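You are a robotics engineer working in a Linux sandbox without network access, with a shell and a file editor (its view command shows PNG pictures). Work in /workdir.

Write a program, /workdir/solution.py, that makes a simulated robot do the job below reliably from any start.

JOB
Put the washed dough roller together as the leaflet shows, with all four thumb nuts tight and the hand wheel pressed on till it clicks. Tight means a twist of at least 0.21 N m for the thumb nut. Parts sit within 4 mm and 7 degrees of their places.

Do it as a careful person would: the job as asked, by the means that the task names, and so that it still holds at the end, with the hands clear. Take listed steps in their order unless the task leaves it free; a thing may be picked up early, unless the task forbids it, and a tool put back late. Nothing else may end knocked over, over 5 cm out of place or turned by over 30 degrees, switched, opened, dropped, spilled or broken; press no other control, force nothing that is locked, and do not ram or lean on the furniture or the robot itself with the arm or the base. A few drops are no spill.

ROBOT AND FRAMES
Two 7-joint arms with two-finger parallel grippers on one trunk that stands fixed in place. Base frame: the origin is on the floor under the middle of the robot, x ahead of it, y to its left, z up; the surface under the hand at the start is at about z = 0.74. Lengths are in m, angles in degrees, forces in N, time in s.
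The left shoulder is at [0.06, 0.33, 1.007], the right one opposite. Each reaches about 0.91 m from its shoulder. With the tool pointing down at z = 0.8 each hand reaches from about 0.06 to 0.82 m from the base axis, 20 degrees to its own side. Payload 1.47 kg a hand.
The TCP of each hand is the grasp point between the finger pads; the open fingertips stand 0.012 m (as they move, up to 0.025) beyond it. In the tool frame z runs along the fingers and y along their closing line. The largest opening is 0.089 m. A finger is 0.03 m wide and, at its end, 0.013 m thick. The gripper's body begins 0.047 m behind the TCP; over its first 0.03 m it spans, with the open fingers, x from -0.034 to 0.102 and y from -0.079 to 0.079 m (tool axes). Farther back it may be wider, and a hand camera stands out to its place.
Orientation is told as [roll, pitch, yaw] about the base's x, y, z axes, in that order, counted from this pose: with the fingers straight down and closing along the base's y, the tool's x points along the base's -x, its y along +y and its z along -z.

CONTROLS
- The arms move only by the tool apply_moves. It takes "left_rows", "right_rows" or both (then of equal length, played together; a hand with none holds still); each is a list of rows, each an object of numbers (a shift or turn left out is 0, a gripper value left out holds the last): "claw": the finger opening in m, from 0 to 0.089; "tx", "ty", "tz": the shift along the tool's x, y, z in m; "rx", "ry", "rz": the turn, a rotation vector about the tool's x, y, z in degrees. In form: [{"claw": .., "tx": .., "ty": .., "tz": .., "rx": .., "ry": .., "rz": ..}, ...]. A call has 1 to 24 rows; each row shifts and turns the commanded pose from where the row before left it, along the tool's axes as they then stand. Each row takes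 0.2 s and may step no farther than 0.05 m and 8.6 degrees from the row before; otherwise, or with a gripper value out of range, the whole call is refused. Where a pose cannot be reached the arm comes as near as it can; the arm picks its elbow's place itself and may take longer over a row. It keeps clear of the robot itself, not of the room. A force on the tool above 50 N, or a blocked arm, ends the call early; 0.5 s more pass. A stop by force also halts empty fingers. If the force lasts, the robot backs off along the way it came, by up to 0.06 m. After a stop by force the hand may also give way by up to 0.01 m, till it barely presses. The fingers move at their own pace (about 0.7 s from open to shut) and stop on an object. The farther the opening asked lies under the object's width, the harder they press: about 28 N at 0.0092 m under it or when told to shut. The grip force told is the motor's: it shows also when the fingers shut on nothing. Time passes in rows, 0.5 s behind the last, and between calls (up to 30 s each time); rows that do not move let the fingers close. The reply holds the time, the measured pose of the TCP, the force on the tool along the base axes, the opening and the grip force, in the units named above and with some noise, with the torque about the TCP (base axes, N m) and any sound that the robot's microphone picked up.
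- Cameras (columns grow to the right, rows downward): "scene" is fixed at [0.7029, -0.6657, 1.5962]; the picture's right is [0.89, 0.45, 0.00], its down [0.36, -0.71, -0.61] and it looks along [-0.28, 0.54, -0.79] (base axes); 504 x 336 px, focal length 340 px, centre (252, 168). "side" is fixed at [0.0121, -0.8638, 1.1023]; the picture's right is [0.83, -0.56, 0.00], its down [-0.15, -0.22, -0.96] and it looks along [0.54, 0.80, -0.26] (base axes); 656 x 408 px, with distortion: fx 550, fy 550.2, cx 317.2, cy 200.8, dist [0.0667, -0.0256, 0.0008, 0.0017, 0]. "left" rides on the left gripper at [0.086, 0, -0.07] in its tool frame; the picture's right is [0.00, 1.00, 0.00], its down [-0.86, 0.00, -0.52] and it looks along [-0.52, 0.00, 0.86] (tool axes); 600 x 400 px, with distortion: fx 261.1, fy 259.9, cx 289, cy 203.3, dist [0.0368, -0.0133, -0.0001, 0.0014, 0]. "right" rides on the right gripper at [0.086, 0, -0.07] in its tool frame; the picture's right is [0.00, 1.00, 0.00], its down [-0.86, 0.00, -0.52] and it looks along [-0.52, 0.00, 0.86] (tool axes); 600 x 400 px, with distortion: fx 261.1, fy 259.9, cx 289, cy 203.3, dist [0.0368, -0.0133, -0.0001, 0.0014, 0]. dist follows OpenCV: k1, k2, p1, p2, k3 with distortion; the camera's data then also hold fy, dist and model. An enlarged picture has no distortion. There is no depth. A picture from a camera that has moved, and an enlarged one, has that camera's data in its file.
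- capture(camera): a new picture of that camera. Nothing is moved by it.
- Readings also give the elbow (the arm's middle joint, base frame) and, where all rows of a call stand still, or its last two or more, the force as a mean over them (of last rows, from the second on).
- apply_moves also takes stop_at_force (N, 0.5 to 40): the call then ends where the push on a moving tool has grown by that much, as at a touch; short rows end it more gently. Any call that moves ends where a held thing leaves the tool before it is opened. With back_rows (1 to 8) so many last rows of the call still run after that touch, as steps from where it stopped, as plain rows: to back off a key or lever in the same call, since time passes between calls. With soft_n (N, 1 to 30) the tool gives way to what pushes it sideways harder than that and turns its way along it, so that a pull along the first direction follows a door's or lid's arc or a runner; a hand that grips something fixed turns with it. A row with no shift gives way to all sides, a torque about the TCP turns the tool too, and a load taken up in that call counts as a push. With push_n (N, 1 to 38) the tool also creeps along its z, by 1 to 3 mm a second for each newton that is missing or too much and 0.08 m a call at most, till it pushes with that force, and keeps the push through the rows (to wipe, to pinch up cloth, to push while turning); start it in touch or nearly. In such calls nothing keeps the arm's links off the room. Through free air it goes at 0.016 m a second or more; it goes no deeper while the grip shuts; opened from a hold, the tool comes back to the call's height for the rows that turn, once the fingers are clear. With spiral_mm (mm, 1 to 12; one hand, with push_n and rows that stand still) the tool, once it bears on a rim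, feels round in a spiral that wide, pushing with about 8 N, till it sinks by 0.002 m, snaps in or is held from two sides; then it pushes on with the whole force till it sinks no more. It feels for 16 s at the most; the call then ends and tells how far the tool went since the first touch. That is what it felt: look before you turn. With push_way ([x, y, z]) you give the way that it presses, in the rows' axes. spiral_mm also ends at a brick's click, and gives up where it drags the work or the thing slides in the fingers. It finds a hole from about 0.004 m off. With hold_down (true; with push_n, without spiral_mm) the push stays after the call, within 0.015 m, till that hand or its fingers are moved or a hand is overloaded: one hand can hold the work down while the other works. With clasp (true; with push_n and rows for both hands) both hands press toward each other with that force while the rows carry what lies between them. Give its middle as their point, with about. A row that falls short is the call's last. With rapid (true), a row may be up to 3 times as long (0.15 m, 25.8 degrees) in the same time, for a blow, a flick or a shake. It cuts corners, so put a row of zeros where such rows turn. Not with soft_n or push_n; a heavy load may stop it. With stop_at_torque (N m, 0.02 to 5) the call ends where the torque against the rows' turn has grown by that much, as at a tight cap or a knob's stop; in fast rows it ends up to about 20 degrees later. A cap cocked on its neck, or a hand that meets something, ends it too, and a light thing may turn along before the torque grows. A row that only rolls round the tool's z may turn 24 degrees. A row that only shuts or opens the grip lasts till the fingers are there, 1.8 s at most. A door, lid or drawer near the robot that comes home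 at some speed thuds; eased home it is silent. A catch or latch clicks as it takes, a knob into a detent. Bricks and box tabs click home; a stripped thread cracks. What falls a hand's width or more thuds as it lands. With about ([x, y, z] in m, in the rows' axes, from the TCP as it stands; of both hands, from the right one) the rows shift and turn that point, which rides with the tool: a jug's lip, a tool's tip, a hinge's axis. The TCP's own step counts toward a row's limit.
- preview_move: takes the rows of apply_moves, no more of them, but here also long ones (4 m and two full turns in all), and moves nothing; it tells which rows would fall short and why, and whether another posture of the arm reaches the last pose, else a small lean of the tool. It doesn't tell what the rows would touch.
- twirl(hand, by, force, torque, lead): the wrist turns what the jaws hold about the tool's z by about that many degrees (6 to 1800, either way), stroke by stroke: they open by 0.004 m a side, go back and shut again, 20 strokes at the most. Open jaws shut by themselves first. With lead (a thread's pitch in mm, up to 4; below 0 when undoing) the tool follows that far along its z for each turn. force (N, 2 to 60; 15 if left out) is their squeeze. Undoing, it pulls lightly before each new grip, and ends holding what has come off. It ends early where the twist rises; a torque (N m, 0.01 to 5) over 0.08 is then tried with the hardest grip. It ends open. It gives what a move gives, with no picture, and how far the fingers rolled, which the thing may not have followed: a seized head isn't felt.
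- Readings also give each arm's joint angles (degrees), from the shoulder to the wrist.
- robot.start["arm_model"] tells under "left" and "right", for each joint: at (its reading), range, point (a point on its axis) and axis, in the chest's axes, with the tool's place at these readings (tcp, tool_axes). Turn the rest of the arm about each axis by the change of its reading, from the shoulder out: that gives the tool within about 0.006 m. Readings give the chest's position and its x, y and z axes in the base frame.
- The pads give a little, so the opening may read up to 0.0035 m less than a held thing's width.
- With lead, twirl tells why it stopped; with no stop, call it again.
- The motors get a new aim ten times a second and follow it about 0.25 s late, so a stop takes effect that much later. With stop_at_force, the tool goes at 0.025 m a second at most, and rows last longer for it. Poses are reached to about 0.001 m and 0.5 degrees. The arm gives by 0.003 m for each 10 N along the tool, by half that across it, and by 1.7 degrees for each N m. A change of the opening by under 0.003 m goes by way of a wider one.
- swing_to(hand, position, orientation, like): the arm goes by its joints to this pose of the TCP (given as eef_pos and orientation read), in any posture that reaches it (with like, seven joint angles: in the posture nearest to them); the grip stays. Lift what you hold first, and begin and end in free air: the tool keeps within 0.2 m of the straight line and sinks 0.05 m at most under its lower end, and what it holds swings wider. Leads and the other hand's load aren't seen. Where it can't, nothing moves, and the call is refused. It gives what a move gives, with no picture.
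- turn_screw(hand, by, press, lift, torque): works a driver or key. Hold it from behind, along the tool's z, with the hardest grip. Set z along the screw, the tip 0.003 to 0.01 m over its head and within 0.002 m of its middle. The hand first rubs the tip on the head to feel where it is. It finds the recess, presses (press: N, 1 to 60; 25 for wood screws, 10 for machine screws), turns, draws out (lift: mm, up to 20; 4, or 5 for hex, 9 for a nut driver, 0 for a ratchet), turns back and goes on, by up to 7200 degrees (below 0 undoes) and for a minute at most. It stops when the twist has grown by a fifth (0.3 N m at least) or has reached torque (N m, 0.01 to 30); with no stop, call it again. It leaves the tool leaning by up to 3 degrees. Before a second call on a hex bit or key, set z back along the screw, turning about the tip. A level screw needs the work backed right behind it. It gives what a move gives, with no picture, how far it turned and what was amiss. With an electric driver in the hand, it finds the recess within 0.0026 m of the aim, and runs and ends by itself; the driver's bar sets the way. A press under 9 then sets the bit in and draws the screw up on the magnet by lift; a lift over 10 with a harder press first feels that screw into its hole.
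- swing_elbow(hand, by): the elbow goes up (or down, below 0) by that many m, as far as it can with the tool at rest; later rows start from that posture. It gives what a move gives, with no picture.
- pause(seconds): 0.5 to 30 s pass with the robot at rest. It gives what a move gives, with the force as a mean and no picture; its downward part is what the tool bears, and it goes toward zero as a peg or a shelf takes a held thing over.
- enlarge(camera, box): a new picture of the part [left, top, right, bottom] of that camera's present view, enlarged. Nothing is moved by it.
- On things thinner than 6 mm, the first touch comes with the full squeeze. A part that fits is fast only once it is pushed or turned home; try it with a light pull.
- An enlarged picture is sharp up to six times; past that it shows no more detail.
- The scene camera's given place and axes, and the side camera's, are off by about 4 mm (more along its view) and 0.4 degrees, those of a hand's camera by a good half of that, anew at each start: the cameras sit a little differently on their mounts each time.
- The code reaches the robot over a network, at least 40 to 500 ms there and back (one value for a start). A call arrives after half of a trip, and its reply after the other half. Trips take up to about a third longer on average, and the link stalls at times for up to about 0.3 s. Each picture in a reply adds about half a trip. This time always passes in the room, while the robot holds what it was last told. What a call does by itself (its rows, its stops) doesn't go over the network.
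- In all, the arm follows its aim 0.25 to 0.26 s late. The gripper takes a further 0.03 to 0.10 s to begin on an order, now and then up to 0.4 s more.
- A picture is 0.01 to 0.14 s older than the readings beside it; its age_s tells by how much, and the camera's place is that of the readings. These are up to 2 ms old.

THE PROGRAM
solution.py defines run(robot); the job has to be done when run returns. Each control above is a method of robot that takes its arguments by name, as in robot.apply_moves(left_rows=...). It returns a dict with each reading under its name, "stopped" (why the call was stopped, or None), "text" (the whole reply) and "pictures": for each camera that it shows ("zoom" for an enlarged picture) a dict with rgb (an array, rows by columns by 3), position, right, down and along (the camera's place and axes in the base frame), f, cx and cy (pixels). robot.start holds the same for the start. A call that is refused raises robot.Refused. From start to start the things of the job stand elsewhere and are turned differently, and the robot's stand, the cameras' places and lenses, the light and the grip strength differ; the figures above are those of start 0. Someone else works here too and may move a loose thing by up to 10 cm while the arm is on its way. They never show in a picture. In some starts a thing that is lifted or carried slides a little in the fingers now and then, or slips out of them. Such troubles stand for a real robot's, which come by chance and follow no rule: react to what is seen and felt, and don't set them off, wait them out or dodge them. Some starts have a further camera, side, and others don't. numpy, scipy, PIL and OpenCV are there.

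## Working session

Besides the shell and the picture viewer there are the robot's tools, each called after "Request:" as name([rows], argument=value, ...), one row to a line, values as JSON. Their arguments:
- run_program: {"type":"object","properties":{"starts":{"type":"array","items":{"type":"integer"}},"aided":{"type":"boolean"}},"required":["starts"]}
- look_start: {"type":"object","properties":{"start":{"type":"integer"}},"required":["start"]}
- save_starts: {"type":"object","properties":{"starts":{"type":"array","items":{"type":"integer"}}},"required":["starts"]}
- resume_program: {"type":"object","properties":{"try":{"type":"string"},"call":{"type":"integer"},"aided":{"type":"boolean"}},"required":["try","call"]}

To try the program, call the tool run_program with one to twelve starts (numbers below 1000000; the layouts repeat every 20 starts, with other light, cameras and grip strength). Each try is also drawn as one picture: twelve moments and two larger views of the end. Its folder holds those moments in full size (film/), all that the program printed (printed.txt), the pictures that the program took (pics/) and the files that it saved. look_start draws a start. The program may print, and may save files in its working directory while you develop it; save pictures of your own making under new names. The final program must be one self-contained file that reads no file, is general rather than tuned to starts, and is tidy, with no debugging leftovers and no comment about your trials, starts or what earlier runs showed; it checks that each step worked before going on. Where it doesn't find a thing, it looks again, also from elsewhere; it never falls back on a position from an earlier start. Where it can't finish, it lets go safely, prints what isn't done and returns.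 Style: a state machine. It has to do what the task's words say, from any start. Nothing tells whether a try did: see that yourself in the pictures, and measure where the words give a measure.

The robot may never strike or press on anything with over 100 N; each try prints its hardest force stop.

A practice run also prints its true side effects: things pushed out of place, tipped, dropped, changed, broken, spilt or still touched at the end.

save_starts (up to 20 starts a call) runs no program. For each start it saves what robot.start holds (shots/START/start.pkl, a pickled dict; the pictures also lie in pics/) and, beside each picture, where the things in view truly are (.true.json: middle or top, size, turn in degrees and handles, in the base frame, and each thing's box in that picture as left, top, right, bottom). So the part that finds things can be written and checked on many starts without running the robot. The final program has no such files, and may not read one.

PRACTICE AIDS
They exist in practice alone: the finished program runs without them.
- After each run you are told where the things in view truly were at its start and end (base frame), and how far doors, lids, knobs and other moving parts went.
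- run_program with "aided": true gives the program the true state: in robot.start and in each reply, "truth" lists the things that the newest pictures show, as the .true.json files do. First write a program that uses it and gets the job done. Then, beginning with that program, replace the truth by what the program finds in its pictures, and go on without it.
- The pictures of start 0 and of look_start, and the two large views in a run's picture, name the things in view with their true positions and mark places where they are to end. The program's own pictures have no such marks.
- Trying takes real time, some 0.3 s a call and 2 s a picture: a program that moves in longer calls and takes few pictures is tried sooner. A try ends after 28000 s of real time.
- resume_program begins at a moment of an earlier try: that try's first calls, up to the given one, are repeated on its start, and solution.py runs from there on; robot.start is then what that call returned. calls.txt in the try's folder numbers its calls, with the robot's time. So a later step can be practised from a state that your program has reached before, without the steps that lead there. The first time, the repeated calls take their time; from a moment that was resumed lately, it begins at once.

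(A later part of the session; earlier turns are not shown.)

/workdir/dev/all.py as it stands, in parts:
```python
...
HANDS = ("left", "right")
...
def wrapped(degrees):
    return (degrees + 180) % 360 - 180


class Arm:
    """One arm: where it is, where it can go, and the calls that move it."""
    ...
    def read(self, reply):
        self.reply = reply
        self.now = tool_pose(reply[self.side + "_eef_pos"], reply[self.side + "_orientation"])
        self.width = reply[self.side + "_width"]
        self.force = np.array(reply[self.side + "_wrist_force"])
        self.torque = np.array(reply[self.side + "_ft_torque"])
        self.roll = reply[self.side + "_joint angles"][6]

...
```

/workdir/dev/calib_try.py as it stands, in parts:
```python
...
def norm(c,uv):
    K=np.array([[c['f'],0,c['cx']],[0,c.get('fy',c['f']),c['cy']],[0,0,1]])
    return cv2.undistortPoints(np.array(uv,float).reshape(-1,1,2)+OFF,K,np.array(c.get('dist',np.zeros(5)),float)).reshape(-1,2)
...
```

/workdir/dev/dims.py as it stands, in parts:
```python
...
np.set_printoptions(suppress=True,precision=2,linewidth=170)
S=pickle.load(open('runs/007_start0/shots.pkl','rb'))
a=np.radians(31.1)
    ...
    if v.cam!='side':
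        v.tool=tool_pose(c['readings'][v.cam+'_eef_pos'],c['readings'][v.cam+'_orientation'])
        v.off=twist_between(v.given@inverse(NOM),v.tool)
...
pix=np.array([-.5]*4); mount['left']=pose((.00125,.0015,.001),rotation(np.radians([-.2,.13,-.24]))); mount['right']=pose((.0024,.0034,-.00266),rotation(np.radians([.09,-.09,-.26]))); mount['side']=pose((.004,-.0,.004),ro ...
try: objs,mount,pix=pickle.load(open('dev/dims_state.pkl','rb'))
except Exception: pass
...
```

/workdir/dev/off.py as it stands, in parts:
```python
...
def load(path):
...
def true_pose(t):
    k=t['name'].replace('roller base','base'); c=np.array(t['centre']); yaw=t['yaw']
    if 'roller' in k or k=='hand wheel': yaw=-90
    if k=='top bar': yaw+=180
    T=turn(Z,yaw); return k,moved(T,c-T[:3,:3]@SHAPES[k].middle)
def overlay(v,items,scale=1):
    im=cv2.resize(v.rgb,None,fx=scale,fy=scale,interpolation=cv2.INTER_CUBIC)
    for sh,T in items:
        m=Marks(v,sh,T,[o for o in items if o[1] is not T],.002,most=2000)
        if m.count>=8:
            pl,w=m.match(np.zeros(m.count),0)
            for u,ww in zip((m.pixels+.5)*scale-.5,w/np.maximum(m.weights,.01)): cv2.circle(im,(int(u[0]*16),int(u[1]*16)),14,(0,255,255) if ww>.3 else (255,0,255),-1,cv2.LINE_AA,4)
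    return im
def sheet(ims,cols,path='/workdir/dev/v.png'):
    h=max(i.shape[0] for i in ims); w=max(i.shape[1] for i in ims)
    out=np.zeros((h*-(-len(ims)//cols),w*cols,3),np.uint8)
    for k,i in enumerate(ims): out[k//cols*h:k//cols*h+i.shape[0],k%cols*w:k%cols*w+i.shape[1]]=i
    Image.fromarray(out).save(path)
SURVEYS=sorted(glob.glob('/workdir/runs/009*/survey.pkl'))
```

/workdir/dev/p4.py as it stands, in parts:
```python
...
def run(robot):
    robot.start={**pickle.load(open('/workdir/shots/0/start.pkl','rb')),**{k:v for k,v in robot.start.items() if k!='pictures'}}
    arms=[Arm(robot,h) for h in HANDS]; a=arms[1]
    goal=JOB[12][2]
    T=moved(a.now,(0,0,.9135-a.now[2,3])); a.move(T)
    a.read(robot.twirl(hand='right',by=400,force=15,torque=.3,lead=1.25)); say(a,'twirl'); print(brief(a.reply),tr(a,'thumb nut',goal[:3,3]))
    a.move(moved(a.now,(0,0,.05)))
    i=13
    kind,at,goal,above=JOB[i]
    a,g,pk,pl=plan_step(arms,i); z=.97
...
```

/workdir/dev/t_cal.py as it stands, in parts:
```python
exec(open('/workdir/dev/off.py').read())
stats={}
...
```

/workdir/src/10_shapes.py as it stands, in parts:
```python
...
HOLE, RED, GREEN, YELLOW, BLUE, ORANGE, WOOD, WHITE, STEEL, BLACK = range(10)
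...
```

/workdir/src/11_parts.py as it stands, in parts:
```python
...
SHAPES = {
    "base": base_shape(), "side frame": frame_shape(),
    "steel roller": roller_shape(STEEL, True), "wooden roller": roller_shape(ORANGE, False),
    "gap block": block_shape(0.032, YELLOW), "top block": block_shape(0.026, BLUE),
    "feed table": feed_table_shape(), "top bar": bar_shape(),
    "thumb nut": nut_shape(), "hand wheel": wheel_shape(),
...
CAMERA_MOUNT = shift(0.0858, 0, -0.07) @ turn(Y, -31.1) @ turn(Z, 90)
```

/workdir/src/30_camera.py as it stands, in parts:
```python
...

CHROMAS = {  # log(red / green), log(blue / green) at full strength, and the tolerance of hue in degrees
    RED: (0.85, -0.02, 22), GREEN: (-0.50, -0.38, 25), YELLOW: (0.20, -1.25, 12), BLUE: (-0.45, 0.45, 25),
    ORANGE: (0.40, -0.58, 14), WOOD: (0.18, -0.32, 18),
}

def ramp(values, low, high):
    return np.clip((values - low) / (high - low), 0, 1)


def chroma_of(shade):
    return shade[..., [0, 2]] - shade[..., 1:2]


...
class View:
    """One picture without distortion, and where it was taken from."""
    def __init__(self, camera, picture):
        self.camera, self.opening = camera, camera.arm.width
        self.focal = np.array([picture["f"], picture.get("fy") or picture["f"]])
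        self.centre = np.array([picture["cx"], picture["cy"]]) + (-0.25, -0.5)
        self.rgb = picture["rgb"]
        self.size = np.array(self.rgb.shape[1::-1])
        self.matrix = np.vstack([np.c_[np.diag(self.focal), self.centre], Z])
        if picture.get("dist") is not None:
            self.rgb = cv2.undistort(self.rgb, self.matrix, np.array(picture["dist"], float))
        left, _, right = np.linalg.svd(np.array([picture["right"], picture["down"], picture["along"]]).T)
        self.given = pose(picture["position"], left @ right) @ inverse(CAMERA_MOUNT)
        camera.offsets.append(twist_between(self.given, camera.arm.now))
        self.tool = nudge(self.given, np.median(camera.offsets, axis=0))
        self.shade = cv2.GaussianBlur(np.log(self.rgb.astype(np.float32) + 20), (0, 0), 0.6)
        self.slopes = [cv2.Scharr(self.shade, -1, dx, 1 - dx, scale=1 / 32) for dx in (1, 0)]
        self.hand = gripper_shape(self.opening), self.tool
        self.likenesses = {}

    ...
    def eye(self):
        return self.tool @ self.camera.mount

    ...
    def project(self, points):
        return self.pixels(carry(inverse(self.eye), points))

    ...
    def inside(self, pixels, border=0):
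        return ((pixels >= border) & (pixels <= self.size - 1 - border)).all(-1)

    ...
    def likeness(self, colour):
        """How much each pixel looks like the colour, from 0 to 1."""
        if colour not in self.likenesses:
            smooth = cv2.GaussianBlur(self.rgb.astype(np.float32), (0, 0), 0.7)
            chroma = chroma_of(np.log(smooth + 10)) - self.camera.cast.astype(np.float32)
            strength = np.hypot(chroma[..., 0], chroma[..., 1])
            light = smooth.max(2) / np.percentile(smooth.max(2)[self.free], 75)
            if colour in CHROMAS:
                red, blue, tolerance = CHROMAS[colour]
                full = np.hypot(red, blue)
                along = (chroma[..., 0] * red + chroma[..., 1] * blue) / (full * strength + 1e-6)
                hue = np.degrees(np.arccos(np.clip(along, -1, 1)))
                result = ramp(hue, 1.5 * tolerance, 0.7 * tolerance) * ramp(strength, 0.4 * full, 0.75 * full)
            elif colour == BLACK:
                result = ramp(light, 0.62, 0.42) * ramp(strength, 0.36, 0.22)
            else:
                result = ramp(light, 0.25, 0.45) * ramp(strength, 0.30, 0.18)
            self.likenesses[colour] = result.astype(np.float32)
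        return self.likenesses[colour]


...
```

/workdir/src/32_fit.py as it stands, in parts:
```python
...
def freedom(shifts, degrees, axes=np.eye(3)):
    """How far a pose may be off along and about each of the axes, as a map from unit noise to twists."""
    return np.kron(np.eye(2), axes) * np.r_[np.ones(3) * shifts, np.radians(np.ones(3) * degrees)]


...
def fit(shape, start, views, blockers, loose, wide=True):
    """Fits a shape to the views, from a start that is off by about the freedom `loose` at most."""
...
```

View /workdir/dev/v.png

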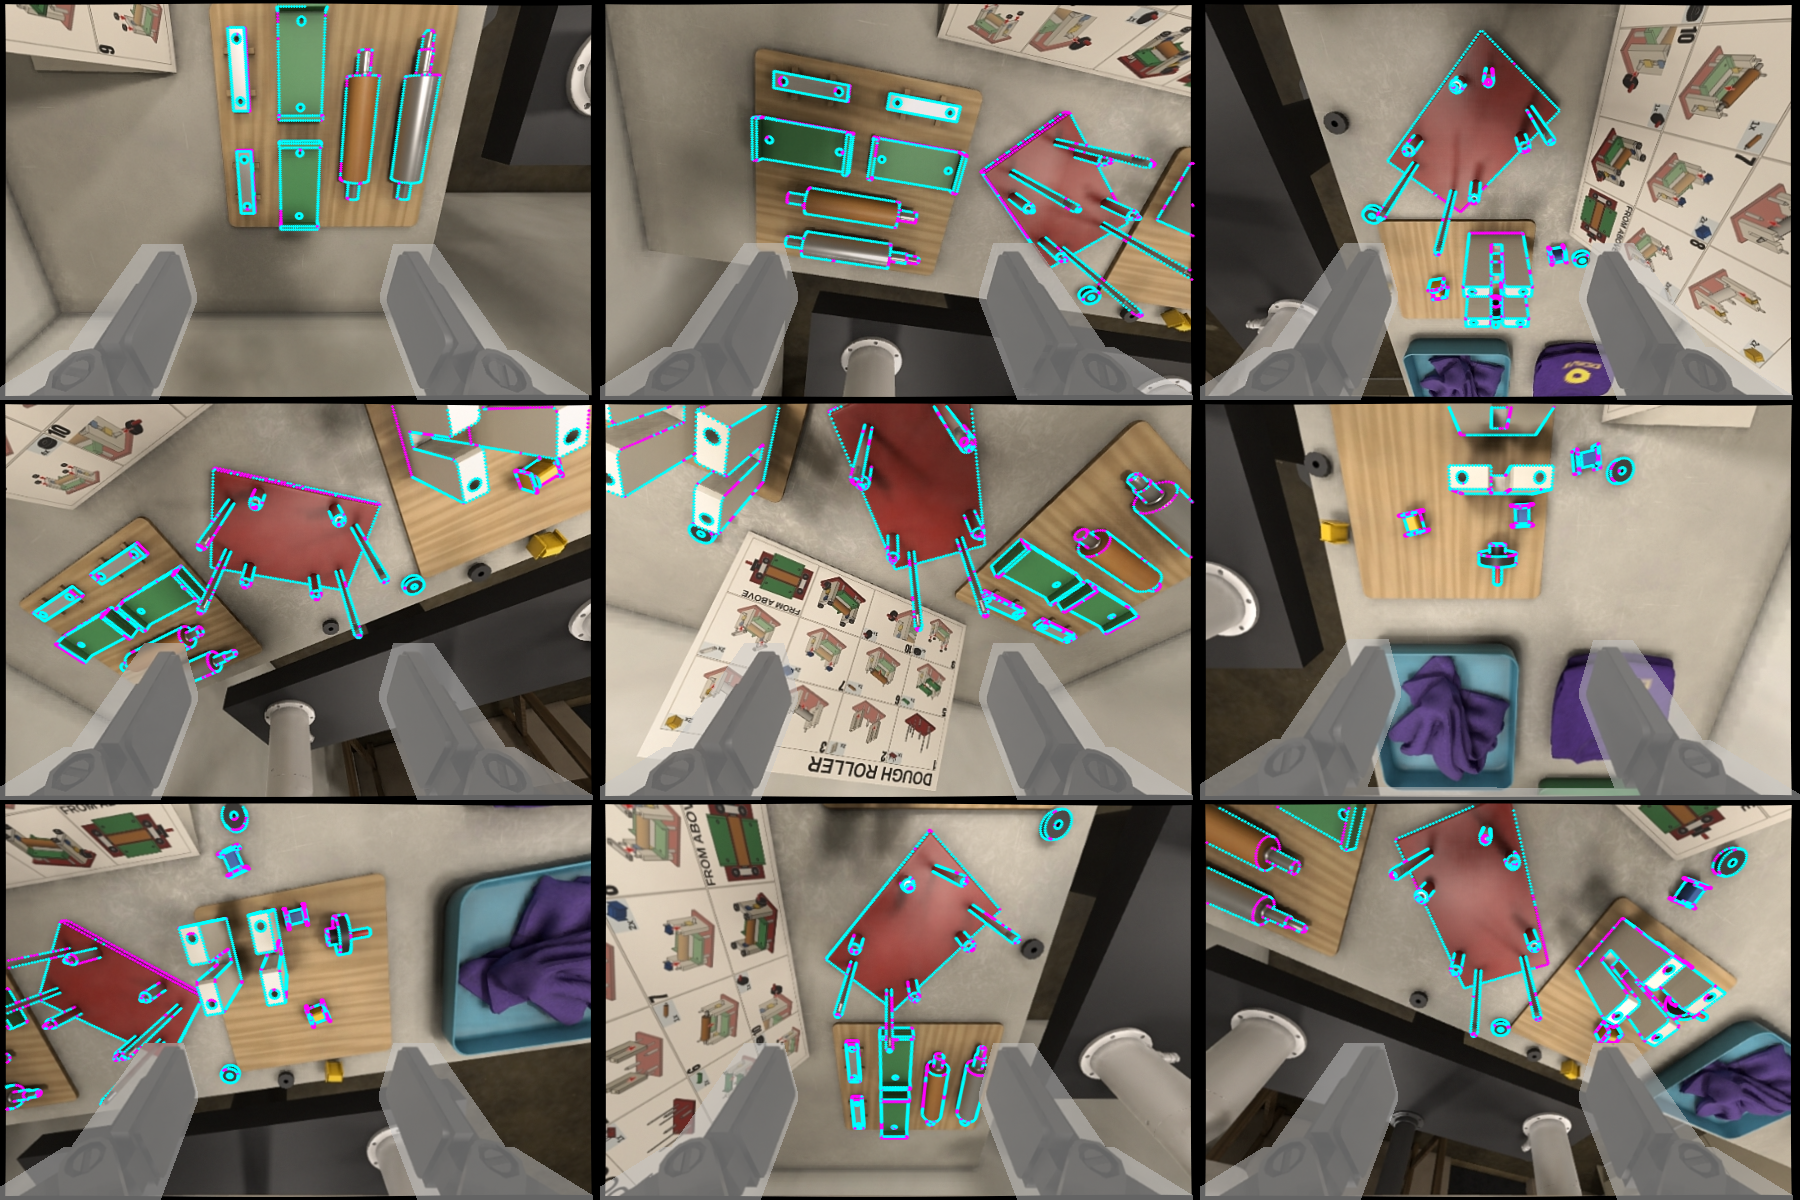

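```bash
cd /workdir && python - <<'E'
s=open('src/30_camera.py').read()
a=s.index('CHROMAS = {'); b=s.index('def ramp')
s=s[:a]+'''HUES = {  # the angle of (log red / green, log blue / green), its tolerance, and the strengths where it sets in and is full
    RED: (1, 20, 0.16, 0.32), GREEN: (-147, 22, 0.2, 0.36), YELLOW: (-81, 11, 0.40, 0.55), BLUE: (126, 18, 0.2, 0.34),
    ORANGE: (-53, 12, 0.30, 0.46), WOOD: (-60, 18, 0.13, 0.22),
}


'''+s[b:]
a=s.index("            if colour in CHROMAS:"); b=s.index("            elif colour == BLACK")
s=s[:a]+'''            if colour in HUES:
                hue, tolerance, faint, full = HUES[colour]
                off = np.abs(wrapped(np.degrees(np.arctan2(chroma[..., 1], chroma[..., 0])) - hue))
                result = ramp(off, 1.5 * tolerance, 0.7 * tolerance) * ramp(strength, faint, full)
'''+s[b:]
s=s.replace('''            self.rgb = cv2.undistort(self.rgb, self.matrix, np.array(picture["dist"], float))
''','''            sources, _ = cv2.initUndistortRectifyMap(self.matrix, np.array(picture["dist"], float), None, self.matrix,
                                                     self.size.tolist(), cv2.CV_32FC2)
            self.rgb = cv2.remap(self.rgb, sources, None, cv2.INTER_CUBIC, borderMode=cv2.BORDER_REPLICATE)
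''')
open('src/30_camera.py','w').write(s)
s=open('src/32_fit.py').read().replace('CHROMAS','HUES'); open('src/32_fit.py','w').write(s)
s=open('dev/off.py').read().replace("if 'roller' in k or k=='hand wheel': yaw=-90","if 'roller' in k or k=='hand wheel': yaw=-90+((yaw+90)%180-90)"); open('dev/off.py','w').write(s)
E
cat > dev/t_z.py <<'E'
exec(open('/workdir/dev/off.py').read())
S=pickle.load(open('runs/007_start0/shots.pkl','rb'))
rb=types.SimpleNamespace(start=pickle.load(open('shots/0/start.pkl','rb')))
arms={h:Arm(rb,h) for h in HANDS}; views={}
objs,mount,pix=pickle.load(open('dev/dims_state.pkl','rb'))
for k,c in S.items():
    if c['cam']=='side': continue
    arms[c['cam']].read(c['readings']); views[k]=View(arms[c['cam']].camera,c)
for h in HANDS: arms[h].camera.mount=CAMERA_MOUNT@mount[h]
print({k:(tuple(v.size),round(v.focal[0])) for k,v in views.items()})
items=[(SHAPES[n],T) for n,T in objs]; ims=[]
for n,T in objs:
    if 'block' in n or 'nut' in n or 'wheel' in n:
        vs=sorted([v for v in views.values() if v.inside(v.project(T[:3,3]),30)],key=lambda v:-v.focal[0]/np.linalg.norm(v.eye[:3,3]-T[:3,3]))[:3]
        for v in vs:
            u=v.project(T[:3,3]); ppm=v.focal[0]/np.linalg.norm(v.eye[:3,3]-T[:3,3]); sc=5500/ppm*1.0
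            im=overlay(v,[(SHAPES[n],T)],sc); c=(u*sc).astype(int); im=np.pad(im,((200,200),(200,200),(0,0)))[c[1]+50:c[1]+350,c[0]+50:c[0]+350].copy()
            cv2.putText(im,f'{ppm/1000:.1f}px/mm {fit(SHAPES[n],T,[v],[],freedom(.001,1),False).support:.2f}',(3,14),0,.5,(255,255,255)); ims.append(im)
sheet(ims,6)
for path in SURVEYS[:10]:
    arms,views,truth=load(path); v=views[0]
    ch=chroma_of(np.log(cv2.blur(v.rgb.astype(np.float32),(3,3))+10))-v.camera.cast; hue=np.degrees(np.arctan2(ch[...,1],ch[...,0])); sat=np.hypot(ch[...,0],ch[...,1]); m=(sat>.15)&(abs(hue+60)<25)&v.free&(v.rgb.max(2)>80)
    print(np.percentile(hue[m],[5,50,95]),np.percentile(sat[m],[5,25,50,75,85]))
E
python dev/t_z.py
```

```text
{'L0': ((np.int64(600), np.int64(400)), 261), 'L0_base': ((np.int64(600), np.int64(396)), 418), 'L1': ((np.int64(600), np.int64(400)), 261), 'L1_steel': ((np.int64(600), np.int64(396)), 787), 'L1_steel2': ((np.int64(600), np.int64(396)), 785), 'L1_table': ((np.int64(600), np.int64(396)), 776), 'L1_bar': ((np.int64(600), np.int64(396)), 777), 'L2': ((np.int64(600), np.int64(400)), 261), 'L3': ((np.int64(600), np.int64(400)), 261), 'L3_steel': ((np.int64(600), np.int64(396)), 786), 'L3_steel2': ((np.int64(600), np.int64(396)), 776), 'L3_table': ((np.int64(600), np.int64(396)), 778), 'L3_bar': ((np.int64(600), np.int64(396)), 786), 'L4': ((np.int64(600), np.int64(400)), 261), 'L4_base': ((np.int64(600), np.int64(396)), 418), 'L5': ((np.int64(600), np.int64(400)), 261), 'L5_steel': ((np.int64(600), np.int64(396)), 770), 'L5_steel2': ((np.int64(600), np.int64(396)), 776), 'L5_table': ((np.int64(600), np.int64(396)), 790), 'L5_bar': ((np.int64(600), np.int64(396)), 785), 'L6': ((np.int64(600), np.int64(400)), 261), 'L6_base': ((np.int64(600), np.int64(396)), 418), 'L7':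 ((np.int64(600), np.int64(400)), 261), 'R0': ((np.int64(600), np.int64(400)), 261), 'R0_frame': ((np.int64(600), np.int64(396)), 518), 'R0_gap': ((np.int64(600), np.int64(396)), 1548), 'R0_top': ((np.int64(600), np.int64(396)), 1556), 'R0_wheel': ((np.int64(600), np.int64(396)), 1559), 'R1': ((np.int64(600), np.int64(400)), 261), 'R2': ((np.int64(600), np.int64(400)), 261), 'R2_frame': ((np.int64(600), np.int64(396)), 524), 'R2_gap': ((np.int64(600), np.int64(396)), 1538), 'R2_top': ((np.int64(600), np.int64(396)), 1548), 'R2_wheel': ((np.int64(600), np.int64(396)), 1559), 'R3': ((np.int64(600), np.int64(400)), 261), 'R3_frame': ((np.int64(600), np.int64(396)), 523), 'R3_gap': ((np.int64(600), np.int64(396)), 1577), 'R3_top': ((np.int64(600), np.int64(396)), 1589), 'R3_wheel': ((np.int64(600), np.int64(396)), 1567), 'R4': ((np.int64(600), np.int64(400)), 261), 'R4_frame': ((np.int64(600), np.int64(396)), 524), 'R4_gap': ((np.int64(600), np.int64(396)), 1569), 'R4_top': ((np.int64(600), np.int64(396)), 1540), 'R4_wheel': ((np.int64(600), np.int64(396)), 1587), 'R5': ((np.int64(600), np.int64(400)), 261)}
[-61.9  -58.19 -51.02] [0.2  0.23 0.25 0.27 0.29]
[-62.68 -59.56 -53.5 ] [0.2  0.23 0.25 0.28 0.29]
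[-61.84 -57.69 -51.46] [0.2  0.23 0.25 0.27 0.28]
[-61.86 -57.54 -51.41] [0.2  0.23 0.25 0.27 0.28]
[-61.59 -58.74 -52.2 ] [0.21 0.23 0.25 0.27 0.28]
[-60.89 -57.49 -52.01] [0.2  0.23 0.25 0.27 0.28]
[-62.25 -58.84 -52.03] [0.21 0.24 0.26 0.28 0.29]
[-60.59 -56.8  -51.47] [0.21 0.23 0.25 0.27 0.28]
[-60.75 -57.64 -51.97] [0.2  0.23 0.24 0.26 0.27]
[-62.3  -58.75 -52.39] [0.21 0.23 0.25 0.27 0.28]
```

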